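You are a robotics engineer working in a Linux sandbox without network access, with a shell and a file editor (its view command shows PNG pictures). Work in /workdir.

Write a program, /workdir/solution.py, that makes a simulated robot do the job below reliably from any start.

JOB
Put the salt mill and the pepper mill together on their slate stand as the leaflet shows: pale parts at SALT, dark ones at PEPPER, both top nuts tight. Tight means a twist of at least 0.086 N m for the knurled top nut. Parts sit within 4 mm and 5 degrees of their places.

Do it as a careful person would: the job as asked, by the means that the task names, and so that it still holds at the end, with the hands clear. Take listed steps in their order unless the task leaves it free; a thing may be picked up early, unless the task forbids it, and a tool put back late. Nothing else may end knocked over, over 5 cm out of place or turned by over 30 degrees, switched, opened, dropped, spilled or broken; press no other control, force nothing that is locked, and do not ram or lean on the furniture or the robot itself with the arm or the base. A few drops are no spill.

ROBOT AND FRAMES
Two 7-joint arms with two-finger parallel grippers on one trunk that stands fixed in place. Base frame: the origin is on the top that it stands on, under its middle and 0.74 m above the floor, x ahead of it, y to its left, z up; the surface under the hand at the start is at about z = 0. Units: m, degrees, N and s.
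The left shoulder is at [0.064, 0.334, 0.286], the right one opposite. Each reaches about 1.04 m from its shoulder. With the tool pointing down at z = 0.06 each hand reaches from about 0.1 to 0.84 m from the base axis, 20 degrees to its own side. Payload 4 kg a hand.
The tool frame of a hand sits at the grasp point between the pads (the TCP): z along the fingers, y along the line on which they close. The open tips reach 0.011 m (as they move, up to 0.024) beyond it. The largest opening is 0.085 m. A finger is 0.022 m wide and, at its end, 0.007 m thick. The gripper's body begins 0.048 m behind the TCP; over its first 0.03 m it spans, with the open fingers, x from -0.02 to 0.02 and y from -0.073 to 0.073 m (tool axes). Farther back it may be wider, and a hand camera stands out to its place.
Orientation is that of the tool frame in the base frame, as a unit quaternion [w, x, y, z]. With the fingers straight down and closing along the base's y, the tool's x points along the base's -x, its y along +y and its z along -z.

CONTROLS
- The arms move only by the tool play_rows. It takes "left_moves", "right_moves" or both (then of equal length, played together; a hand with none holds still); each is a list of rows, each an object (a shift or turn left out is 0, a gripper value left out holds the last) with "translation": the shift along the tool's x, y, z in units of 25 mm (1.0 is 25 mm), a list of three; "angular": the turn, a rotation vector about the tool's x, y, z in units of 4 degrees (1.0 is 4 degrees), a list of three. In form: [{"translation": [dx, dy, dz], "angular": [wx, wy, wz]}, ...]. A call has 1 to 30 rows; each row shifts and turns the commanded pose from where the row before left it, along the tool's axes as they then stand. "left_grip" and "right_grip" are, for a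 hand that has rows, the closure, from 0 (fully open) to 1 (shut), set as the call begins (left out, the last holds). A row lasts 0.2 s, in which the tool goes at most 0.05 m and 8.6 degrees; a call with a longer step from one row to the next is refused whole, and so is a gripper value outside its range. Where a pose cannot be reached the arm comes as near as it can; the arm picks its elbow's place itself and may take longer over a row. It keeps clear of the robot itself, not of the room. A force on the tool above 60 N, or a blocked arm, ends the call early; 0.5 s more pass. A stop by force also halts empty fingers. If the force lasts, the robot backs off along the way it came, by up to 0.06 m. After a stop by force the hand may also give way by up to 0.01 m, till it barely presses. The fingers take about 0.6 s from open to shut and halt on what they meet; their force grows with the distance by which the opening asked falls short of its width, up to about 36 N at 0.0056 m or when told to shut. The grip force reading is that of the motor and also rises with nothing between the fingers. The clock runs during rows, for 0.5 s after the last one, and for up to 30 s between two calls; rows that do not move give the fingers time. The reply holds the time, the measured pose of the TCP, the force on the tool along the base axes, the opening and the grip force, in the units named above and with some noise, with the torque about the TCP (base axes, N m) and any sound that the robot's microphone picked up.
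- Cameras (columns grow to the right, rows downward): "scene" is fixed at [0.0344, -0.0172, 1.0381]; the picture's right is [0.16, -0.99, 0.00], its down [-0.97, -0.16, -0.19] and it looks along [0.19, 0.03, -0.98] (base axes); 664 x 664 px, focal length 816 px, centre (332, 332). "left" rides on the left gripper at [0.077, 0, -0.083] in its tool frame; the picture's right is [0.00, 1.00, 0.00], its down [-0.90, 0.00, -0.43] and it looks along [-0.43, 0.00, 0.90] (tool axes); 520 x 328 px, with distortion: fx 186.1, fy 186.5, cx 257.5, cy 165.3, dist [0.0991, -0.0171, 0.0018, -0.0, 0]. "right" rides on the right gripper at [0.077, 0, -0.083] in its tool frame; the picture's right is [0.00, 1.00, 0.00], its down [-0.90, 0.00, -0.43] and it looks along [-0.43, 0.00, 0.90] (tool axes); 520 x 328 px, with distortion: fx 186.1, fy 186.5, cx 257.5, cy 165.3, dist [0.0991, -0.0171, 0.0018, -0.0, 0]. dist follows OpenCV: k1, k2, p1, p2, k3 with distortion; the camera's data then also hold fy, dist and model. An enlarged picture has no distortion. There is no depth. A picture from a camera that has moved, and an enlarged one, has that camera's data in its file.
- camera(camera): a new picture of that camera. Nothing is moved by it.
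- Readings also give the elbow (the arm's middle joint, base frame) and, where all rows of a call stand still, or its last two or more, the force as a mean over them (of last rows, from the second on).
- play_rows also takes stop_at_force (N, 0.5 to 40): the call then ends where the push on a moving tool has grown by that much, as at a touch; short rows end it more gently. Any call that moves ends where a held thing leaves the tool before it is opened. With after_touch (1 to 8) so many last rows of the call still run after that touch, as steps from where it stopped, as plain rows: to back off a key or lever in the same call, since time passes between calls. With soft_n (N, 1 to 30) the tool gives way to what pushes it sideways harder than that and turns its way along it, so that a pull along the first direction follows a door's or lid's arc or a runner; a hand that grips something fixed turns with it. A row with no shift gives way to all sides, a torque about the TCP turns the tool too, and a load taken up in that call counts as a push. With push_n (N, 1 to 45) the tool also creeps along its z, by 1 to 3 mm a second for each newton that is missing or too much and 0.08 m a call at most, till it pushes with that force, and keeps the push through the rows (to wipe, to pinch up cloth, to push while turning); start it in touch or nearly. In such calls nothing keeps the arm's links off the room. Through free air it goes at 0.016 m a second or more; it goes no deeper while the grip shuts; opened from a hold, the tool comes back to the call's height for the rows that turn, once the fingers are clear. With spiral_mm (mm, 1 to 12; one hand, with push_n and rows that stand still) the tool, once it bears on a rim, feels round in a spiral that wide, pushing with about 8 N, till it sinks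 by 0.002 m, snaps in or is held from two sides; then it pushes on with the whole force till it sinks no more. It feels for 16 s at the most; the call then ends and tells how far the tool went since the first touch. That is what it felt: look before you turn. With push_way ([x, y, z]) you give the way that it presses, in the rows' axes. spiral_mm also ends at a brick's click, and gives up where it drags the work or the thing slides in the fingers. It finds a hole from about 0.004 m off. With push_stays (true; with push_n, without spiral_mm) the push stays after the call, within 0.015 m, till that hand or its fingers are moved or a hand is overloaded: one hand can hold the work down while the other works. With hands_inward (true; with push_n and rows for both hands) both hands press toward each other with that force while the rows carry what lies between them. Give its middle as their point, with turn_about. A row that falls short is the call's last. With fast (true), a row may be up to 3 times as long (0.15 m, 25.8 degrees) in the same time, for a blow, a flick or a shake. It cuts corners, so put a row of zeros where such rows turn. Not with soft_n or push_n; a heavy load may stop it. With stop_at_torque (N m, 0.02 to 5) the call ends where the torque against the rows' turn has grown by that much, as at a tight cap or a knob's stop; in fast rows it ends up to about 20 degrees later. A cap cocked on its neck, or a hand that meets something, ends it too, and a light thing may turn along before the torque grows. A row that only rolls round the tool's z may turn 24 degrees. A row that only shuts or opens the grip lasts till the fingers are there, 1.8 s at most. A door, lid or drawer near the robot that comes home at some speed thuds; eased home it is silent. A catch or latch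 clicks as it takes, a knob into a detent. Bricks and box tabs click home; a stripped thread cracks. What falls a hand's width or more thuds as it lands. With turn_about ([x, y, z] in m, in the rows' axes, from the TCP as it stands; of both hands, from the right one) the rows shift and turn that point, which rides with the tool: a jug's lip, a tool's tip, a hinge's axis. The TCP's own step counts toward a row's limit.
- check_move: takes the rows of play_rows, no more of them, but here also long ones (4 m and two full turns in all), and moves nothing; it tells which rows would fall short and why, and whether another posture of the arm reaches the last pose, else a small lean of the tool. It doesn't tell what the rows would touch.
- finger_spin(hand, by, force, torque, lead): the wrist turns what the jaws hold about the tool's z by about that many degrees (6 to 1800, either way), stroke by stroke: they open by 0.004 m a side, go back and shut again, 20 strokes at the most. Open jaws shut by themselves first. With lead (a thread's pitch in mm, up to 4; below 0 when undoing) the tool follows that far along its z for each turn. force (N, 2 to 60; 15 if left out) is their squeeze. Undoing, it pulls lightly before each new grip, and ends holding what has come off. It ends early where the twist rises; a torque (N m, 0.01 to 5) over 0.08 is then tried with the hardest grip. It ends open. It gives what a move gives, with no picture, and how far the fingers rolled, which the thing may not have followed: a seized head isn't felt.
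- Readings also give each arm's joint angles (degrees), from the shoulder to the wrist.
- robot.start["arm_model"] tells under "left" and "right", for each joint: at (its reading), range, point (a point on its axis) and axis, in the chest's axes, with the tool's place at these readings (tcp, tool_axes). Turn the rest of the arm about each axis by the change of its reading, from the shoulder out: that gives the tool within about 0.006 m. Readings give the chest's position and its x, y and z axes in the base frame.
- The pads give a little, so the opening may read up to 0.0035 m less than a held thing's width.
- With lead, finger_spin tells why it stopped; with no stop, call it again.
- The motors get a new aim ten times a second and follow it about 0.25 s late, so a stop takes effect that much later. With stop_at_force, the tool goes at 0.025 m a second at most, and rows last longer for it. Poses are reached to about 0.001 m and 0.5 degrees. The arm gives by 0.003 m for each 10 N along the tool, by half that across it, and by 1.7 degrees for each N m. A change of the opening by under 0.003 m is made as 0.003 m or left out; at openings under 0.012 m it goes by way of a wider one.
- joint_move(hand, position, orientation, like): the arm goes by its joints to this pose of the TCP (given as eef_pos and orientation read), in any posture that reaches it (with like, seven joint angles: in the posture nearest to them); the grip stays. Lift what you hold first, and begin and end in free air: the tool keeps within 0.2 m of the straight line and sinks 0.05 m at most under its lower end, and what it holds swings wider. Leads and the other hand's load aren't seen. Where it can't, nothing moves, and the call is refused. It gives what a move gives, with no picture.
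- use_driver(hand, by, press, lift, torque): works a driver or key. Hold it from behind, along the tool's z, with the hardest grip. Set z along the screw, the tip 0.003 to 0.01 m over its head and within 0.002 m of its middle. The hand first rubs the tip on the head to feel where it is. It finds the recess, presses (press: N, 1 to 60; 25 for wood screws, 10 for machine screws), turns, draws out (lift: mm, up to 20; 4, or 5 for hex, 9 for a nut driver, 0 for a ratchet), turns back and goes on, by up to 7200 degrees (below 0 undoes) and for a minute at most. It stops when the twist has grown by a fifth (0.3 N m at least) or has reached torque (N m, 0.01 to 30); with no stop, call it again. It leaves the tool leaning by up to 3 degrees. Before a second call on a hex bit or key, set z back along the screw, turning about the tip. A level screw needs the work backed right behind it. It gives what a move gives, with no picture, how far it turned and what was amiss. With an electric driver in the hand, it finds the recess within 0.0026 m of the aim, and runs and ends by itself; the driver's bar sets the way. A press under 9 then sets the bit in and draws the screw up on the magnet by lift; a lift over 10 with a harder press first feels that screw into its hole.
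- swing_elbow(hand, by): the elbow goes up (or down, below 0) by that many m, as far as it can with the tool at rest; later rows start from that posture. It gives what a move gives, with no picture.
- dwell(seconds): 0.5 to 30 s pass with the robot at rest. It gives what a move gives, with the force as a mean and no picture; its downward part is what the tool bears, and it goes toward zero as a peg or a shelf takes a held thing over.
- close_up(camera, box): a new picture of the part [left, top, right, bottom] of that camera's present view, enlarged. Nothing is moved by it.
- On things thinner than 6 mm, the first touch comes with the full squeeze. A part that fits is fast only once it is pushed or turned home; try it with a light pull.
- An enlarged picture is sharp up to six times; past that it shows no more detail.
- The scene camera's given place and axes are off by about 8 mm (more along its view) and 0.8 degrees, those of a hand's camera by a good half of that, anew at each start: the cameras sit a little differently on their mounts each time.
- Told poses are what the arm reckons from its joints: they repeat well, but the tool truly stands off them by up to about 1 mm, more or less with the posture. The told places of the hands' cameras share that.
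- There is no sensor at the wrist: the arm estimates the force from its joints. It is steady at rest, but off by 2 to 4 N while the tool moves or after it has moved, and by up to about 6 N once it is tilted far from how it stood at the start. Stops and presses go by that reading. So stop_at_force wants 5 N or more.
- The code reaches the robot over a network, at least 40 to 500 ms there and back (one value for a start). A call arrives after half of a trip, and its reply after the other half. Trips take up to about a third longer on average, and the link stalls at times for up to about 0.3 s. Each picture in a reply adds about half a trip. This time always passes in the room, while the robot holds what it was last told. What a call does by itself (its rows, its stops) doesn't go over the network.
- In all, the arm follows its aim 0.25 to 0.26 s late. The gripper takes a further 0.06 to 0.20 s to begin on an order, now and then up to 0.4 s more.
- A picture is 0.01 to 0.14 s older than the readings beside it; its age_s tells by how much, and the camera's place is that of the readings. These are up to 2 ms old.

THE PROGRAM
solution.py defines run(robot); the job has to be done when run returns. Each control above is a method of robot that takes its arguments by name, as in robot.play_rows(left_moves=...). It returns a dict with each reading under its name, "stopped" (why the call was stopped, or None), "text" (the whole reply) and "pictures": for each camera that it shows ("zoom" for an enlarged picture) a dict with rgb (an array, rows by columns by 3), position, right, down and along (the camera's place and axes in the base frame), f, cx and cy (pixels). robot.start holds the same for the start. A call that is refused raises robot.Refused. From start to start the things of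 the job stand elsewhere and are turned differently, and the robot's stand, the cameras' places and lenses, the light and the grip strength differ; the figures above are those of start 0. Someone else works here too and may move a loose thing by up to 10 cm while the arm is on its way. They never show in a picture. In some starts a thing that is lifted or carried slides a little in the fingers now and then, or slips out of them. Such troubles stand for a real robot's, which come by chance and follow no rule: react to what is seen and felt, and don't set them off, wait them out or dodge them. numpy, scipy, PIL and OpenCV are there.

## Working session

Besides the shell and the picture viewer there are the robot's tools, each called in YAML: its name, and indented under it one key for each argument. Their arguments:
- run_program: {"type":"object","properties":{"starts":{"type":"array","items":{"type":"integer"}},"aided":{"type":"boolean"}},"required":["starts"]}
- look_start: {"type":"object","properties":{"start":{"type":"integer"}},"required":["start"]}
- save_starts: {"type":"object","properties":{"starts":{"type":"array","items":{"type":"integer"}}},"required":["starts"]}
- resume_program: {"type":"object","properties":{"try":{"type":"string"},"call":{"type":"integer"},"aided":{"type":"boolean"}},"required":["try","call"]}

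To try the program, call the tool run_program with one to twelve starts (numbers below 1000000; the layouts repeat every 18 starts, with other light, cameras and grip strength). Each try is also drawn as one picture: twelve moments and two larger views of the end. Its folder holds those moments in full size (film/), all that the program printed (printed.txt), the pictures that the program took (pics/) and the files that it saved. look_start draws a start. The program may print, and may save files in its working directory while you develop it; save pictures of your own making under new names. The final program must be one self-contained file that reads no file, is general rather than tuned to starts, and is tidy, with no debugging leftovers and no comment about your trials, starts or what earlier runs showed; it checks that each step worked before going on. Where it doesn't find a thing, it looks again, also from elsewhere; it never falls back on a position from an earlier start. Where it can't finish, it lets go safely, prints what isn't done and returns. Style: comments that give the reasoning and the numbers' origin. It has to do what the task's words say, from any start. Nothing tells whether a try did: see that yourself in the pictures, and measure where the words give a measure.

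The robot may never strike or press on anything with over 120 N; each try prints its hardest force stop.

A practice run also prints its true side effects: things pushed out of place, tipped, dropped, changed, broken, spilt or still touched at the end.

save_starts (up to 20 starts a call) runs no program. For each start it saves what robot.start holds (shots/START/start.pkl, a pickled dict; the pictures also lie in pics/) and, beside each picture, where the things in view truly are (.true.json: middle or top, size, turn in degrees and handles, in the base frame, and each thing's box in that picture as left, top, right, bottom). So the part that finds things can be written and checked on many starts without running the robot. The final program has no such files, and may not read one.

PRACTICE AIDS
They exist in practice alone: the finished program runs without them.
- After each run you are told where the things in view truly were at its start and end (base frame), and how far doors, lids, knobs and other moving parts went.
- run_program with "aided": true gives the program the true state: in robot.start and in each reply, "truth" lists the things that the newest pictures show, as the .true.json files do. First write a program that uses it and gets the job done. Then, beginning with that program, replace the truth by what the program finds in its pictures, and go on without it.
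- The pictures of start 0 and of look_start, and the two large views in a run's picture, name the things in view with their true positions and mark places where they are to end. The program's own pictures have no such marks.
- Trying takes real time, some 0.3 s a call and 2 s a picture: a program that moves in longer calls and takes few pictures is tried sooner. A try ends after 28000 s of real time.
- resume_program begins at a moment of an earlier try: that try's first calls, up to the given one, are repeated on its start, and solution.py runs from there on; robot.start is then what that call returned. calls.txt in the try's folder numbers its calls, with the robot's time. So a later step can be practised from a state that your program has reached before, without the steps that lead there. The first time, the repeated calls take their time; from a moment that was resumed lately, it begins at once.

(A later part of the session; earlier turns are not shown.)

```bash
cd /workdir; cat dev/src/30_space.py dev/src/40_body.py dev/src/50_shapes.py
```

```text
# ---------------------------------------------------------------- free space

FULL_OPENING = 0.085


def fingertip(opening):
    """How far the tips reach past the TCP: they swing on 57 mm links, from 11 mm open to 24 mm shut."""
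    return np.sqrt(0.0572 ** 2 - (opening / 2 - 0.0055) ** 2) - 0.033


def hand_balls(opening):
    """The hand as rows of (x, y, z, radius) in the tool frame, as the other hand's camera measures it."""
    tip, pad = fingertip(opening), opening / 2
    share = opening / FULL_OPENING
    knuckle, crank = np.array([pad + 0.021, tip - 0.053]), np.array([0.052 + 0.008 * share, -0.067 - 0.024 * share])
    half = [(x, pad + y, tip - z, 0) for x in (-0.011, 0, 0.011) for y in (0, 0.007) for z in (0, 0.012, 0.025)]
    half += [(x, pad + 0.007, tip - z, 0.007) for x in (-0.004, 0.004) for z in (0.013, 0.024, 0.035)]
    half += [(x, *(knuckle + s * (crank - knuckle)), 0.011) for x in (-0.009, 0.009) for s in (0, 0.33, 0.67, 1)]
    half += [(0, 0.011, -0.068, 0.021), (0, 0.026, -0.085, 0.022)]                  # palm
    half += [(-0.044, 0.009, z, 0.016) for z in (-0.099, -0.117)]                   # block opposite the camera
    half += [(0.082, 0.005, -0.103, 0.021), (0.062, 0.024, -0.158, 0.029)]          # camera, wrist module
    middle = [(0, 0, z, 0.04) for z in (-0.125, -0.16, -0.195, -0.23, -0.265)]      # body and wrist
    middle += [(0.05, 0, -0.12, 0.012), (0.062, 0, -0.158, 0.029)]
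    return np.array(half + [(x, -y, z, r) for x, y, z, r in half] + middle, float)


def link_balls(points):
    """Centres and radii of balls that cover upper arm and forearm, with 8 mm for the arm model's error."""
    shoulder, elbow, wrist = points[:, 1:2], points[:, 3:4], points[:, 5:6]
    share = np.linspace(0, 1, 7)[1:, None]
    centres = np.concatenate([shoulder + share * (elbow - shoulder), elbow + share * (wrist - elbow)], 1)
    return centres, np.array([62, 56, 56, 56, 62, 72, 62, 54, 50, 50, 54, 62]) / 1000


class Solid:
    """An obstacle: a box (three half sizes) or a cylinder (radius, half height), grown by `skin`."""

    def __init__(self, centre, half=(0, 0), frame=np.eye(3), skin=0.0):
        self.centre, self.half, self.frame, self.skin = np.array(centre, float), np.array(half), frame, skin

    @classmethod
    def rod(cls, start, end, radius):
        start, end = np.asarray(start, float), np.asarray(end, float)
        return cls((start + end) / 2, (0, length(end - start) / 2), frame_about(end - start), radius)

    def distance(self, points):
        x, y, z = np.abs(self.frame.T @ (points - self.centre).reshape(-1, 3).T)
        over = np.array([x, y, z] if len(self.half) == 3 else [np.sqrt(x * x + y * y), z]) - self.half[:, None]
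        outside = np.sqrt(np.square(np.maximum(over, 0)).sum(0))
        return (outside + np.minimum(over.max(0), 0) - self.skin).reshape(points.shape[:-1])

    def corners(self):
        around = heading(np.arange(45, 405, 90.0)) * 2 ** 0.5 if len(self.half) == 3 else heading(np.arange(0, 360, 30.0))
        return self.centre + (np.vstack([around - UP, around + UP]) * self.half[[0, -2, -1]]) @ self.frame.T


# The trunk as the cameras show it: a drum, a bracket across it, and a mast that leans back.
TRUNK = [Solid((0, 0, 0.028), (0.05, 0.028)), Solid((0, 0, 0.07), (0.036, 0.03)),
         Solid((-0.018, 0, 0.1), (0.091, 0.027, 0.012)), Solid.rod((0, 0, 0.11), (-0.23, 0, 1.1), 0.025)]


def column(arm):
    return [Solid.rod(arm.shoulder * [1, 1, 0], arm.shoulder, 0.05), Solid(arm.shoulder, skin=0.065)]


def gap(solids, centres, radii):
    """For each set of balls, the smallest distance to any of the solids."""
    smallest = np.full(len(centres), np.inf)
    low, high = centres.min((0, 1), initial=9), centres.max((0, 1), initial=-9)
    for solid in solids:
        apart = length(np.clip(solid.centre, low, high) - solid.centre) - length(solid.half) - solid.skin
        if apart < 0.12:
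            smallest = np.minimum(smallest, (solid.distance(centres) - radii).min(1))
    return smallest


class Space:
    """Tells how much room one arm has among the solids, with its fingers at one opening and a load in them."""

    def __init__(self, arm, solids, opening, load=()):
        self.arm, self.solids = arm, solids
        self.balls = np.vstack([hand_balls(opening), np.reshape(load, (-1, 4))])
        self.column = column(arm)

    def placed(self, tcp, frame):
        return tcp[:, None] + self.balls[:, :3] @ np.swapaxes(frame, 1, 2)

    def hand_room(self, tcp, frame, close=False):
        """Room round the hand alone. For `close` work the table does not count as long as it is not touched."""
        centres, radii = self.placed(tcp, frame), self.balls[:, 3]
        height = (centres[..., 2] - radii).min(1, initial=1)
        return np.minimum(gap(self.solids + self.column, centres, radii), height + close * (height > 0.0005))

    def way_room(self, tcps, frames, drop, below):
        """Room for the hand at the poses and, in the space `below`, on the way `drop` straight down; 0 if too little."""
        room = self.hand_room(tcps, frames)
        room[room < 0.008] = 0
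        for depth in np.arange(drop, 0, -0.012):
            left = room > 0.004
            room[left] = np.minimum(room[left], below.hand_room(tcps[left] - depth * UP, frames[left], close=True))
        return room * (room > 0.004)

    def link_room(self, q):
        """Room round the links, and between the hand and its own upper arm."""
        tcp, frame, points, _ = self.arm.forward(q)
        centres, radii = link_balls(points)
        room = np.minimum(gap(self.solids, centres, radii), (centres[..., 2] - radii).min(1))
        big = self.balls[:, 3] > 0.015
        hand = self.placed(tcp, frame)[:, big, None]
        own = (length(hand - centres[:, None, :4]) - radii[:4] - self.balls[big, 3, None]).min((1, 2))
        return np.minimum(np.minimum(room, own), gap(self.column, centres[:, -2:], radii[-2:]))

    def room(self, q):
        tcp, frame, _, _ = self.arm.forward(q)
        return np.minimum(self.hand_room(tcp, frame), self.link_room(q))

    def follow(self, q, tcps, frames):
        """Postures along a straight move. The robot's rows take the least joint motion, as `track` does."""
        postures, fine = [], np.ones(len(q), bool)
        for tcp, frame in zip(tcps, frames):
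            before = q
            q, miss = self.arm.track(q, tcp, frame, 2)
            fine &= (miss < 0.001) & (self.arm.slack(q) > 6) & (np.abs(q - before).max(1) < 25)
            fine &= self.link_room(q) > 0.004
            postures.append(q)
        return np.array(postures), fine

    def route(self, start, goal, ceiling=np.inf):
        """Joint waypoints from start to goal (two random trees, then shortcuts), or None."""
        ends = self.room(np.array([start, goal]))

        def free(a, b):
            q = a + np.linspace(0, 1, int(np.abs(b - a).max() / 1.5) + 2)[:, None] * (b - a)
            # 2 cm of room on the way, tapering to what the two ends have.
            away = np.abs(q[:, None] - [start, goal]).max(2)
            needed = np.minimum(0.02, (ends - 0.002 + 0.0006 * away).min(1))
            return self.arm.forward(q)[0][:, 2].max() <= ceiling and (self.room(q) >= needed).all()

        if free(start, goal):
            return [goal]
        random = np.random.default_rng(0)
        trees = [([start], [None]), ([goal], [None])]
        for attempt in range(700):
            aim = start + random.random() * (goal - start) + random.normal(0, 8 + attempt / 8, 7)
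            aim = np.clip(aim, self.arm.low + 3, self.arm.high - 3)
            joined = 0
            for nodes, parents in trees[::1 if attempt % 2 else -1]:
                near = int(np.argmin(length(np.array(nodes) - aim)))
                if not joined:
                    aim = nodes[near] + (aim - nodes[near]) * min(1, 45 / length(aim - nodes[near]))
                if not free(nodes[near], aim):
                    break
                nodes.append(aim)
                parents.append(near)
                joined += 1
            if joined == 2:
                halves = []
                for nodes, parents in trees:
                    chain, at = [], len(nodes) - 1
                    while at is not None:
                        chain.append(nodes[at])
                        at = parents[at]
                    halves.append(chain)
                path, short = halves[0][::-1] + halves[1][1:], []
                while len(path) > 1:
                    path = path[next(i for i in range(len(path) - 1, 0, -1) if i == 1 or free(path[0], path[i])):]
                    short.append(path[0])
                return short
        return None


# ---------------------------------------------------------------- the robot's controls

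class Body:
    """The robot's calls in terms of poses in the base frame."""

    def __init__(self, robot):
        self.robot, self.now = robot, robot.start
        self.arms = {hand: Arm(robot.start, hand) for hand in HANDS}
        # Rows go on from the commanded pose, which the robot does not tell, so it is kept here.
        self.aim = {hand: self.pose(hand) for hand in HANDS}

    def pose(self, hand):
        w, x, y, z = self.now[hand + "_orientation"]
        return Pose(self.now[hand + "_eef_pos"], Rotation.from_quat([x, y, z, w]).as_matrix())

    def joints(self, hand):
        return np.array(self.now[hand + "_joint angles"])

    def opening(self, hand):
        return self.now[hand + "_opening"]

    def force(self, hand):
        return np.array(self.now[hand + "_contact_force"])

    def call(self, hand, control, aim=None, /, **arguments):
        """One moving call; returns why it stopped early, or None."""
        try:
            self.now = getattr(self.robot, control)(**arguments)
        except self.robot.Refused as why:
            raise Trouble(f"{control} was refused: {why}")
        self.aim[hand] = self.pose(hand) if aim is None or self.now["stopped"] else aim
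        return self.now["stopped"]

    def play(self, hand, rows, aim=None, closure=None, **options):
        if closure is not None:
            options[hand + "_grip"] = float(np.clip(closure, 0, 1))
        return self.call(hand, "play_rows", aim, **{hand + "_moves": rows}, **options)

    def glide(self, hand, poses, rest=0, **options):
        """One row to each of the poses, then `rest` rows that stand still."""
        poses, rows = [self.aim[hand]] + list(poses), []
        for before, after in zip(poses, poses[1:]):
            step = before.seeing(after)
            rows.append({"translation": (step.origin / 0.025).tolist(),
                         "angular": (Rotation.from_matrix(step.frame).as_rotvec(degrees=True) / 4).tolist()})
        rows += [{}] * rest
        for first in range(0, len(rows), 30):
            stop = self.play(hand, rows[first:first + 30], poses[min(first + 30, len(poses) - 1)], **options)
            if stop:
                return stop
        return None

    def line(self, hand, goal, step=0.02, **options):
        return self.glide(hand, steps(self.aim[hand], goal, step), **options)

    def hop(self, hand, q, goal):
        x, y, z, w = Rotation.from_matrix(goal.frame).as_quat().tolist()
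        return self.call(hand, "joint_move", goal, hand=hand, position=goal.origin.tolist(), orientation=[w, x, y, z],
                         like=q.tolist())

    def grip(self, hand, opening):
        return self.play(hand, [{}], self.aim[hand], closure=1 - opening / FULL_OPENING)

    def solids(self, hand):
        """Where that arm and its hand are now."""
        tool, opening = self.pose(hand), self.opening(hand)
        centres, radii = link_balls(self.arms[hand].forward(self.joints(hand))[2])
        pads = [Solid(tool.place([0, side * (opening / 2 + 0.0035), fingertip(opening) - 0.019]), (0.011, 0.0035, 0.019),
                      tool.frame) for side in (1, -1)]
        return (column(self.arms[hand]) + pads + [Solid(centre, skin=radius) for centre, radius in zip(centres[0], radii)]
                + [Solid(tool.place(ball[:3]), skin=ball[3]) for ball in hand_balls(opening) if ball[3] > 0.01])


# ---------------------------------------------------------------- what the things look like

class Turned:
    """A round part, given by its section: (radius, height) in mm, up the outside and back down the inside."""

    def __init__(self, name, section, bulk, grips, seat, tilt=180):
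        self.name = name
        self.section = np.array(section) / 1000
        self.bulk = np.array(bulk) / 1000           # (radius, bottom, top) of cylinders that cover the part
        self.grips = np.array(grips) / 1000         # bands to hold it by: (from, to, lowest height for the pads)
        self.seat = seat / 1000                     # height of its underside over the table in the finished mill
        self.tilt = tilt                            # the largest tilt at which it needs to be looked for
        self.radius, self.height = self.section.max(0)
        self.extent = max(self.radius, self.height / 2)
        sides = unit(np.roll(self.section, -1, 0) - self.section)
        self.normals = sides[:, ::-1] * [1, -1]
        self.sharp = np.sum(sides * np.roll(sides, 1, 0), 1) < 0.6
        self.filled = np.zeros((700, 700), np.uint8)                                 # 0.25 mm cells
        cv2.fillPoly(self.filled, [np.round(self.section * 4000).astype(np.int32) + [0, 8]], 1)
        self.filled = cv2.erode(self.filled, np.ones((3, 3), np.uint8))

    def width(self, grip):
        outside = self.section[1:np.argmax(self.section[:, 1]) + 1]
        return 2 * np.interp(np.linspace(grip[0], grip[1], 9), outside[:, 1], outside[:, 0]).max()

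    def lowest(self, pose):
        """Height of the part's lowest point. The spindle's foot, which is not in its section, counts as 17 mm wide."""
        return pose.origin[2] + (np.vstack([self.section, (0.0085, 0)]) @ [-length(pose.axis[:2]), pose.axis[2]]).min()

    def resting(self, tilt, yaw=0.0):
        """The pose in which it lies on the table with its middle over the origin and its top toward `yaw`."""
        frame = turn(np.radians(yaw) * UP) @ turn([0, np.radians(tilt), 0])
        pose = Pose(-self.height / 2 * frame[:, 2], frame)
        return pose.raised(-self.lowest(pose))

    def solids(self, pose):
        return [Solid(pose.at((low + high) / 2), (radius, (high - low) / 2), pose.frame) for radius, low, high in self.bulk]

    def balls(self, pose):
        """The part as rows of (x, y, z, radius)."""
        rows = []
        for radius, low, high in self.bulk:
            inset = min(radius, high - low) / 2
            heights = np.linspace(low + inset, high - inset, int((high - low) / max(radius, 0.008)) + 1)
            rows += [(*pose.at(height), radius) for height in heights]
        return np.array(rows)

    def unhidden(self, points, eye):
        reaches = np.geomspace(0.0008, self.height + 2 * self.radius, 36)[:, None, None]
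        on_ray = points + reaches * unit(eye - points)
        column = np.minimum(length(on_ray[..., :2]) * 4000 + 0.5, 699).astype(int)
        return ~self.filled[np.clip(on_ray[..., 2] * 4000 + 8.5, 0, 699).astype(int), column].any(0)

    def contour(self, eye, spacing):
        """Points and directions of the edges seen from `eye`, all in the part's own frame."""
        away, facing = max(length(eye[:2]), 1e-6), np.arctan2(eye[1], eye[0])
        points, tangents = [], []
        for i, (radius, height) in enumerate(self.section):
            count = max(10, int(2 * np.pi * radius / spacing))
            angle = (np.arange(count) + 0.5) * 2 * np.pi / count
            front = [n[0] * (away * np.cos(angle) - radius) + n[1] * (eye[2] - height) > 0
                     for n in self.normals[[i - 1, i]]]
            angle = facing + angle[((front[0] != front[1]) | (front[0] & self.sharp[i])) & (radius > 0)]
            points.append(np.stack([radius * np.cos(angle), radius * np.sin(angle), height + 0 * angle], 1))
            tangents.append(np.stack([-np.sin(angle), np.cos(angle), 0 * angle], 1))
            # The two lines along which the next face turns away from the eye.
            outward, upward = self.normals[i]
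            cos = (radius - upward * (eye[2] - height) / outward) / away if abs(outward) > 1e-6 else 1
            if abs(cos) < 1:
                ends = self.section[[i, (i + 1) % len(self.section)]]
                for angle in facing + np.array([1, -1]) * np.arccos(cos):
                    a, b = np.column_stack([ends[:, 0] * np.cos(angle), ends[:, 0] * np.sin(angle), ends[:, 1]])
                    count = int(round(length(np.cross(b - a, unit(eye - a))) / spacing))
                    points.append(a + (np.arange(count)[:, None] + 0.5) / max(count, 1) * (b - a))
                    tangents.append(np.tile(unit(b - a), (count, 1)))
        points, tangents = np.vstack(points), np.vstack(tangents)
        seen = self.unhidden(points, eye)
        return points[seen], tangents[seen]

    def surface(self, eye):
        """Points on faces that look toward the eye, for reading the part's colour."""
        share, angle = np.array([0.3, 0.7])[:, None, None], heading(np.arange(0, 360, 15.0))
        sides = np.roll(self.section, -1, 0) - self.section
        wide = length(sides) > 0.003
        spots = (self.section + share * sides)[:, wide].reshape(-1, 1, 2)
        normals = np.tile(self.normals[wide], (2, 1))[:, None]
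        points, normals = ((a[..., :1] * angle + a[..., 1:] * UP).reshape(-1, 3) for a in (spots, normals))
        return points[(np.sum(normals * unit(eye - points), 1) > 0.55) & self.unhidden(points, eye)]


class Drawn:
    """A slab (half length, half width, height), known by closed lines on it that show from above; all in mm."""

    def __init__(self, name, size, loops):
        self.name, self.size = name, np.array(size) / 1000
        self.radius, self.height = self.size[1:]
        self.lines = np.concatenate([np.stack([loop, np.roll(loop, -1, 0)], 1) for loop in loops]) / 1000

    def solids(self, pose):
        # 4 mm lower than it is, so that fingers may come as close to its top as to the table.
        return [Solid(pose.at(-0.004), self.size, pose.frame)]

    def contour(self, eye, spacing):
        return along_lines(self.lines, spacing)


def along_lines(lines, spacing):
    counts = np.maximum(1, length(lines[:, 1] - lines[:, 0]) / spacing).astype(int)
    share = np.concatenate([(np.arange(count) + 0.5) / count for count in counts])[:, None]
    start, end = np.repeat(lines, counts, 0).transpose(1, 0, 2)
    return start + share * (end - start), unit(end - start)


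def rectangle(x, y, z, half_x, half_y):
    return np.array([(x + a * half_x, y + b * half_y, z) for a, b in ((1, 1), (-1, 1), (-1, -1), (1, -1))])


def circle(x, y, z, radius):
    return np.array([x, y, z]) + radius * heading(np.arange(0, 360, 7.5))


# The sections were measured with the hand cameras, from several sides.
SPINDLE = Turned("spindle", [(0, 7), (16.2, 7), (16.2, 10), (11.2, 10), (11, 14.2), (4.3, 24.3), (2.9, 24.3), (2.9, 137.7),
                             (0, 137.7)],
                 bulk=[(10.3, 0, 7), (16.5, 7, 10), (11.5, 10, 24), (3, 24, 138)], grips=[(92, 128, 90), (57, 93, 55)],
                 seat=28.5, tilt=96)
RING = Turned("grinding ring", [(12.4, 0), (18.5, 0), (18.5, 13.2), (12.4, 13.2)],
              bulk=[(18.5, 0, 14)], grips=[(0.5, 13, -5)], seat=38.5, tilt=90)
BARREL = Turned("barrel", [(20.5, 0), (27.4, 0), (28.6, 7.3), (28, 20.7), (24.4, 34), (23, 48), (22.8, 62), (24.9, 77),
                           (26.3, 89.7), (26, 91), (13.9, 91), (13.9, 25.8), (20.5, 25.8)],
                bulk=[(28.5, 0, 35), (26.3, 35, 91)], grips=[(84, 91, 75), (44, 70, 40)], seat=26)
PLATE = Turned("drive plate", [(5.5, 0), (13, 0), (13, 4), (18.4, 4), (18.4, 11.8), (3.5, 11.8), (3.5, 2.6)],
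               bulk=[(18.5, 0, 12)], grips=[(4, 11.8, 4.8)], seat=113)
HEAD = Turned("head", [(21.5, 0), (25, 0), (27.9, 8.6), (28.2, 18.9), (26.1, 28.7), (20, 35.8), (10, 39.2), (3.7, 39.2),
                       (3.7, 10), (7, 7), (21.5, 7)],
              bulk=[(28.2, 0, 30), (25, 30, 39)], grips=[(9, 21, 4)], seat=117.5)
NUT = Turned("top nut", [(4.3, 0), (8.8, 0), (10, 1.3), (10, 11.2), (8, 15.2), (4, 16.7), (0, 17), (0, 12), (3.3, 12),
                         (3.3, 1)], bulk=[(10, 0, 17)], grips=[(1.3, 11.2, 2.5)], seat=157.5)
PARTS = (SPINDLE, RING, BARREL, PLATE, HEAD, NUT)        # in the leaflet's order
SHADED = (RING, BARREL, HEAD)                            # these come as a pale and a dark one
TIP = SPINDLE.seat + SPINDLE.height
# The stand's x points from the labels to the sockets, and the label SALT lies toward its y.
SOCKETS = {"salt": np.array([0.0075, 0.0551, 0]), "pepper": np.array([0.0075, -0.0551, 0])}
STAND = Drawn("stand", (50, 100, 26), [loop for y in (55.1, -55.1) for loop in (
    circle(7.5, y, 35, 17.6), rectangle(7.5, y, 35, 7.6, 7.6), rectangle(-35.3, y, 26.3, 11.3, 30.1))])
BLOCK = Drawn("block", (30, 65, 17), [rectangle(0, 0, 17, 30, 65)] + [rectangle(0, y, 17, 7.6, 7.6) for y in (35, -35)])
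# Of the leaflet, which leans back by 20 degrees, only the lowest 8 cm show from above. Its origin is on its foot.
LEAFLET = Drawn("leaflet", (0, 210, 265), [np.array([(29, 210, 80), (0, 210, 0), (0, -210, 0), (29, -210, 80),
                                                     (0, -210, 0), (0, 210, 0)])])
```

```bash
cd /workdir; cat dev/src/60_vision.py dev/src/65_scan.py
```

```text
# ---------------------------------------------------------------- pictures

def told_pose(picture):
    axes = np.column_stack([picture["right"], picture["down"], picture["along"]])
    return Pose(picture["position"], Rotation.from_matrix(axes).as_matrix())


def mounted(told, error):
    """A camera's true pose from its told one and the error of its mount (shift and turn in its own axes)."""
    return told.carrying(Pose(error[:3], turn(error[3:])))


class View:
    """An enlarged picture (these have no distortion) with its camera."""

    def __init__(self, picture, told, error, target):
        self.told, self.camera = told, mounted(told, error)
        self.distance = max(self.camera.local(target)[2], 0.05)
        # The told centre counts from the picture's corner, pixel indices from the first pixel's middle.
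        self.focal, self.centre = picture["f"], np.array([picture["cx"], picture["cy"]]) - 0.5
        self.size = np.array(picture["rgb"].shape[1::-1])
        self.screen = np.full(self.size[::-1], np.inf, np.float32)      # depth of what is known to block the view
        # Logarithms make contrast the same in light and shade; the two colour ratios ignore shadows altogether.
        red, green, blue = np.log(picture["rgb"].astype(np.float32) + 12).transpose(2, 0, 1)
        self.tones = np.dstack([(red + 2 * green + blue) / 4, red - green, green - blue])
        smooth = cv2.GaussianBlur(self.tones, (0, 0), 0.9)
        self.slopes = [cv2.Sobel(smooth, cv2.CV_32F, *way) / 8 for way in ((1, 0), (0, 1))]
        grain = np.maximum(np.median(np.hypot(*self.slopes), (0, 1)), 0.002).astype(np.float32)
        self.slopes = [slope / grain for slope in self.slopes]
        self.maps = {}                  # kept by `edge_maps`, and shared with the view's copies

    def project(self, points, camera=None):
        seen = (camera or self.camera).local(points)
        return self.centre + self.focal * seen[..., :2] / np.maximum(seen[..., 2:], 1e-3)

    def scale(self, point):
        """Pixels a metre at that point."""
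        return self.focal / max(self.camera.local(point)[2], 0.02)

    def behind(self, solids):
        """The same view, knowing that these solids hide what lies beyond them."""
        view = copy.copy(self)
        view.screen = np.full_like(self.screen, np.inf)
        rim = heading(np.arange(0, 360, 30.0)) @ self.camera.frame.T
        for solid in sorted(solids, key=lambda solid: -self.camera.local(solid.centre)[2]):
            points = (solid.corners()[:, None] + (solid.skin + 0.001) * rim).reshape(-1, 3)
            points = points[self.camera.local(points)[:, 2] > 0.03]
            if len(points):
                hull = cv2.convexHull(np.clip(self.project(points), -2e4, 2e4).astype(np.int32))
                cv2.fillConvexPoly(view.screen, hull, float(self.camera.local(solid.centre)[2]))
        np.minimum(view.screen, self.screen, out=view.screen)
        return view

    def shows(self, points):
        """Which points lie in the picture with nothing known in front of them."""
        pixels = self.project(points)
        inside = ((pixels > 3) & (pixels < self.size - 4)).all(-1)
        column, row = np.moveaxis((pixels * inside[..., None]).astype(int), -1, 0)
        return inside & (self.camera.local(points)[..., 2] < self.screen[row, column])

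    @staticmethod
    def sample(image, pixels):
        pixels = np.asarray(pixels, np.float32)
        return cv2.remap(image, pixels[..., 0], pixels[..., 1], cv2.INTER_LINEAR, borderMode=cv2.BORDER_REPLICATE)

    def normals(self, points, tangents):
        along = unit(self.project(points + 1e-4 * tangents) - self.project(points))
        return along[:, ::-1] * [1, -1]

    def across(self, pixels, normals, reach):
        """Edge strength, in units of the grain, along each normal from -reach to reach pixels."""
        line = pixels[:, None] + np.arange(-reach, reach + 1)[:, None] * normals[:, None]
        right, down = (self.sample(slope, line) for slope in self.slopes)
        x, y = normals.T[:, :, None, None]
        square, skew = (np.square(a).sum(2) for a in (right * x + down * y, right * y - down * x))
        return np.sqrt(np.maximum(square - 3 * skew, 0))


def edge_credit(strength):
    """0 for what grain alone gives (up to 2.5), nearing 1 for any clear edge."""
    over = np.maximum(strength - 2.5, 0)
    return over / (over + 2.5)


class Trace:
    """A shape's contour at one pose in one view, and the picture's edges across it."""

    def __init__(self, view, shape, pose, spacing=0.002):
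        spacing = max(spacing, 2.5 / view.scale(pose.origin))
        points, tangents = shape.contour(pose.local(view.camera.origin), spacing)
        seen = view.shows(pose.place(points))
        self.view, self.share, self.points = view, seen.mean() if len(seen) else 0, points[seen]
        self.pixels = view.project(pose.place(self.points))
        self.normals = view.normals(pose.place(self.points), tangents[seen] @ pose.frame.T)

    def offsets(self, pose, camera=None):
        """How far, in pixels along its normal, each point lies from here with the thing at another pose."""
        return np.sum((self.view.project(pose.place(self.points), camera) - self.pixels) * self.normals, 1)

    def ridges(self, reach):
        """Credit for each crest of edge strength along the normals, zero between the crests."""
        strength = self.view.across(self.pixels, self.normals, reach + 1)
        middle = strength[:, 1:-1]
        return edge_credit(middle) * ((middle >= strength[:, :-2]) & (middle > strength[:, 2:])), strength

    def nearest_edges(self, reach=4):
        """For each point the offset of the likeliest edge, to a fraction of a pixel, and its credit."""
        credit, strength = self.ridges(reach)
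        places, rows = np.arange(-reach, reach + 1), np.arange(len(credit))
        best = np.argmax((credit > 0) * strength[:, 1:-1] * np.exp(-np.square(places / (0.6 * reach))), 1)
        before, at, after = (strength[rows, best + k] for k in range(3))
        return places[best] + np.clip((after - before) / (2 * (2 * at - before - after) + 1e-6), -0.5, 0.5), credit[rows, best]


def fit(views, shape, pose, freedoms, pivot=0.0, tries=2500):
    """The pose near `pose` at which the shape's contour lies best on the edges in all views.

    `freedoms` are rows of (shift, turn) that span how far the pose may be off. Returns the pose, the share of the
    visible contour that has an edge under it, and the share of the contour that is visible in the best view.
    """
    freedoms, random = np.array(freedoms, float), np.random.default_rng(0)

    def posed(x):
        return pose.moved(*np.split(x @ freedoms, 2), pivot)

    def linear(x):
        traces = [Trace(view, shape, posed(x)) for view in views]
        traces = [trace for trace in traces if len(trace.points) >= 8]
        slopes = [np.column_stack([trace.offsets(posed(x + 0.01 * way)) / 0.01 for way in np.eye(len(x))])
                  for trace in traces]
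        return traces, slopes

    # First by trial over the whole span, which stray edges cannot trap, in ever smaller spans.
    x, span = np.zeros(len(freedoms)), 1.0
    while True:
        traces, slopes = linear(x)
        if not traces:
            return pose, 0.0, 0.0
        slope = np.vstack(slopes)
        reach = int(min(span * np.abs(slope).sum(1).max(), 90)) + 2
        blur = max(1.0, span * np.sqrt(np.square(slope).sum(1).mean()) / tries ** (1 / len(x)))
        credit = np.vstack([trace.ridges(reach)[0] for trace in traces])
        credit = np.max([np.roll(credit, k, 1) * np.exp(-0.5 * (k / blur) ** 2)
                         for k in range(-int(2 * blur), int(2 * blur) + 1)], 0)
        trials = np.vstack([0 * x, random.uniform(-span, span, (tries, len(x)))])
        columns = np.clip(np.rint(trials @ slope.T).astype(int) + reach, 0, 2 * reach)
        scores = credit[np.arange(len(credit)), columns].mean(1) - 0.02 * np.square(x + trials).mean(1)
        x, span = x + trials[np.argmax(scores)], span * 0.4
        if blur <= 1.0:
            break
    # Then by least squares on the nearest edges.
    for reach in (4, 3, 3):
        traces, slopes = linear(x)
        if not traces:
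            return pose, 0.0, 0.0
        slope = np.vstack(slopes)
        offset, credit = np.hstack([trace.nearest_edges(reach) for trace in traces])
        step = 0 * x
        for _ in range(4):
            weight = credit / (1 + np.square((offset - slope @ step) / 0.8))
            step = np.linalg.solve(slope.T @ (weight[:, None] * slope) + 4 * np.eye(len(x)),
                                   slope.T @ (weight * offset) - 4 * x)
        x = x + step
    # The sections are good to about 0.3 mm, the edges to a pixel.
    allowed = np.hstack([np.full(len(trace.points), 0.9 + 0.0003 * trace.view.scale(pose.origin)) for trace in traces])
    match = np.mean(np.minimum(1, 1.5 * credit) * np.exp(-0.5 * np.square((offset - slope @ step) / allowed)))
    return posed(x), match, max(trace.share for trace in traces)


def shifts(*ways):
    return [np.append(way, np.zeros(3)) for way in ways]


def twists(*ways):
    return [np.append(np.zeros(3), np.radians(way)) for way in ways]


def on_table(reach):
    return shifts([reach, 0, 0], [0, reach, 0])


def anywhere(reach):
    return shifts(*reach * np.eye(3))


def tipped(pose, angle):
    return twists(angle * pose.frame[:, 0], angle * pose.frame[:, 1])


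def shade(views, shape, pose):
    """The logarithm of how much brighter the part is than the table round it."""
    shades = []
    for view in views:
        spots = (pose.place(shape.surface(pose.local(view.camera.origin))),
                 pose.origin * [1, 1, 0] + (shape.radius + 0.025) * heading(np.arange(0, 360, 10.0)))
        pixels = [view.project(points[view.shows(points)]) for points in spots]
        if min(map(len, pixels)) > 10:
            part, table = (np.median(view.sample(view.tones, spot[None])[..., 0]) for spot in pixels)
            shades.append(part - table)
    return np.median(shades) if shades else 0.0


def foot_scores(view, pose):
    """How well each turn from 0 to 89 degrees of the spindle's square foot explains a view of it from the side.

    Three upright edges show: both sides, and the nearest corner with its two bevel lines. The faces between are plain.
    """
    eye = pose.local(view.camera.origin)
    toward = unit(eye * [1, 1, 0])
    side, across = np.cross(UP, toward), np.arange(-140, 141) / 1e4
    band = across[:, None] * side + np.linspace(0.002, 0.005, 9)[:, None, None] * UP
    profile = view.sample(view.tones, view.project(pose.place(band))).mean(0)
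    slope = length(np.gradient(cv2.GaussianBlur(profile, (1, 13), 0, sigmaY=2), axis=0))
    credit = slope / (slope + 0.01)
    # The foot is 14 mm square with 0.6 mm bevels: eight corners, 9.4 mm from its middle.
    corners = 0.0094 * heading(np.arange(90.0)[:, None] + (np.arange(45, 360, 90)[:, None] + [-2.6, 2.6]).ravel())
    at = corners @ side / (1 - corners @ toward / length(eye))
    edges = np.column_stack([at.min(1), np.take_along_axis(at, np.argsort(corners @ toward, 1)[:, -2:], 1), at.max(1)])
    faces = edges[:, :1] + np.linspace(0, 1, 60) * (edges[:, 3:] - edges[:, :1])
    plain = np.abs(faces[:, :, None] - edges[:, None]).min(2) > 0.001
    offsets = np.arange(-15, 16)[:, None, None] / 1e4
    scores = np.interp(edges + offsets, across, credit).mean(2) - (np.interp(faces + offsets, across, credit) * plain).max(2) / 2
    return (scores - 0.1 * np.square(offsets[..., 0] / 0.0015)).max(0)


def calibrate(views, pose, error, doubt):
    """The error of one camera's mount and the stand's pose that best explain that camera's views of the stand.

    `doubt` is how far, in metres, the stand may lie from `pose`. Returns both and the number of views that agree.
    """
    spread = np.repeat([0.008, 0.015, doubt, min(doubt, 0.002), 4 * doubt], [3, 3, 2, 1, 1])
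    x, used = np.append(error, np.zeros(4)), []

    def stand(x):
        return pose.moved(x[6:9], x[9] * UP)

    for reach in (0.02, 0.005, 0.002):
        used = []
        for view in views:
            view.camera = mounted(view.told, x[:6])
            seen, match, share = fit([view], STAND, stand(x), anywhere(reach) + twists(200 * reach * UP))
            if match > 0.5 and share > 0.4:
                trace = Trace(view, STAND, seen)
                used.append((trace, *trace.nearest_edges(3)))

        def misses(x):
            return np.concatenate([x / spread] + [(trace.offsets(stand(x), mounted(trace.view.told, x[:6])) - offset) * credit
                                                  for trace, offset, credit in used])

        x = least_squares(misses, x, loss="soft_l1", x_scale=spread).x
    for view in views:
        view.camera = mounted(view.told, x[:6])
    return x[:6], stand(x), len(used)


# ---------------------------------------------------------------- searching pictures for a shape

@functools.lru_cache(maxsize=None)
def outlines(shape):
    """48 points of the contour and their directions, for an eye in the shape's xz plane at 0, 4 ... 180 degrees off z."""
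    table = []
    for angle in np.radians(np.arange(0.1, 181, 4)):
        eye = 0.4 * np.array([np.sin(angle), 0, np.cos(angle)]) + shape.height / 2 * UP
        contour = np.array(shape.contour(eye, 0.001))
        table.append(contour[:, np.linspace(0, contour.shape[1] - 1, 48).astype(int)])
    return np.array(table, np.float32)


def edge_maps(view, step):
    """The view's edges, and for twelve directions how near each pixel lies to an edge that runs so."""
    if view.maps.get("step") != step:
        channel = np.argmax(np.hypot(*view.slopes), 2)[..., None]
        right, down = (np.take_along_axis(slope, channel, 2)[..., 0] for slope in view.slopes)
        crest = cv2.Canny((16 * right).astype(np.int16), (16 * down).astype(np.int16), 16 * 3, 16 * 5, L2gradient=True) > 0
        runs = np.degrees(np.arctan2(right, -down))
        apart = np.array([distance_to(crest & (np.abs(wrap(runs - way, 180)) < 16)) for way in range(0, 180, 15)])
        # Trial poses lie `step` apart, so an edge counts from nearly that far. What clutter alone gives is taken off.
        blur = float(0.6 * step * view.focal / view.distance)
        near = np.exp(-0.5 * np.square(np.minimum(apart / blur, 6)))
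        view.maps.update(step=step, edges=(crest, near - cv2.GaussianBlur(near.mean(0), (0, 0), 4 * blur)))
    return view.maps["edges"]


def distance_to(mask):
    return cv2.distanceTransform((~mask).astype(np.uint8), cv2.DIST_L2, 3)


def rate(view, near, shape, origins, frames, stride):
    """For many poses at once: the summed nearness of the outline to edges, and the share of it that shows."""
    camera, table = view.camera, outlines(shape)[:, :, ::stride]
    origins = camera.local(origins).astype(np.float32)
    frames = (camera.frame.T @ frames).astype(np.float32)
    if isinstance(shape, Turned):
        axis = frames[:, :, 2]
        eye = -origins - shape.height / 2 * axis
        side = unit(np.cross(axis, eye))
        frames = np.stack([np.cross(side, axis), side, axis], -1).astype(np.float32)
        table = table[np.rint(angle_between(axis, eye) / 4).astype(int)]
    else:
        table = table[:1]
    x, y, z = np.moveaxis(frames @ np.swapaxes(table[:, 0], 1, 2) + origins[:, :, None], 1, 0)
    u, v, w = np.moveaxis(frames @ np.swapaxes(table[:, 1], 1, 2), 1, 0)
    z = np.maximum(z, 0.01)
    direction = np.rint(np.arctan2(v * z - y * w, u * z - x * w) * (12 / np.pi)).astype(int) % 12
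    column, row = (np.rint(float(middle) + view.focal * a / z).astype(int) for middle, a in zip(view.centre, (x, y)))
    shows = (column >= 0) & (column < view.size[0]) & (row >= 0) & (row < view.size[1])
    column, row = column * shows, row * shows
    shows &= z < view.screen[row, column]
    return (near[direction, row, column] * shows).mean(1), shows.mean(1)


def scan(views, shape, spots, step, rests, count):
    """The likeliest poses, 2 cm apart at least, among all `rests` put at all `spots`; as pairs of score and pose."""
    middles, inside, busy = spots + rests[0].at(min(shape.height / 2, shape.radius)), [], 0
    maps = [edge_maps(view, step) for view in views]
    for view, (crest, _) in zip(views, maps):
        pixels, depth = view.project(middles), view.camera.local(middles)[:, 2]
        reach, nearest = shape.radius * view.focal / np.maximum(depth, 0.05), np.clip(pixels, 0, view.size - 1).astype(int)
        inside.append(length(pixels - nearest) < reach)
        # Bare table need not be searched: a thing has edges within its radius in most views that could show it.
        gaps = distance_to(crest & np.isinf(view.screen))[nearest[:, 1], nearest[:, 0]]
        busy = busy + view.shows(middles) * ((gaps < reach + 3) - 0.4)
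    spot, rest = (a.ravel() for a in np.meshgrid(np.flatnonzero(busy > 0), np.arange(len(rests)), indexing="ij"))
    offsets, frames = stacked(rests)
    # A quarter of the outline sorts out most poses; the rest get all of it.
    for stride, keep in ((4, 3000), (1, 1000)):
        credit, share = np.zeros((2, len(spot)))
        for view, (_, near), within in zip(views, maps, inside):
            chosen = np.flatnonzero(within[spot])
            for batch in np.array_split(chosen, len(chosen) // 4000 + 1):
                origins = spots[spot[batch]] + offsets[rest[batch]]
                gain, shows = rate(view, near, shape, origins, frames[rest[batch]], stride)
                credit[batch] += gain
                share[batch] += shows
        scores = credit / (share + 0.5)
        best = np.argsort(-scores)[:keep]
        spot, rest, scores = spot[best], rest[best], scores[best]
    found = []
    while len(spot) and len(found) < count:
        found.append((scores[0], Pose(spots[spot[0]] + offsets[rest[0]], frames[rest[0]])))
        apart = length(spots[spot] - spots[spot[0]]) > 0.02
        spot, rest, scores = spot[apart], rest[apart], scores[apart]
    return found


def best_first(pairs):
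    return sorted(pairs, key=lambda pair: -pair[0])


def likely_poses(views, shape, spots, step, count):
    """A part's likeliest poses at these spots, lying any way, fitted to the views; as pairs of match and pose."""
    # Turning by this angle moves its ends by about two steps.
    angle, found = min(30, np.degrees(2.3 * step / shape.extent)), []
    for tilt in np.linspace(0, shape.tilt, 2 * int(shape.tilt / angle / 2 + 0.8) + 1):
        yaws = np.linspace(0, 360, int(360 / angle * np.sin(np.radians(tilt))) + 1, endpoint=False)
        found += scan(views, shape, spots, step, [shape.resting(tilt, yaw) for yaw in yaws], count)
    fitted = [fit(views, shape, pose, anywhere(1.2 * step) + tipped(pose, 0.7 * angle), shape.height / 2)
              for _, pose in best_first(found)[:4 * count + 3]]
    return best_first((match * min(1, share / 0.5), pose) for pose, match, share in fitted)


def grid(low, high, step):
    """Points on the table."""
    x, y = np.meshgrid(np.arange(low[0], high[0], step), np.arange(low[1], high[1], step))
    return np.column_stack([x.ravel(), y.ravel(), np.zeros(x.size)])
```

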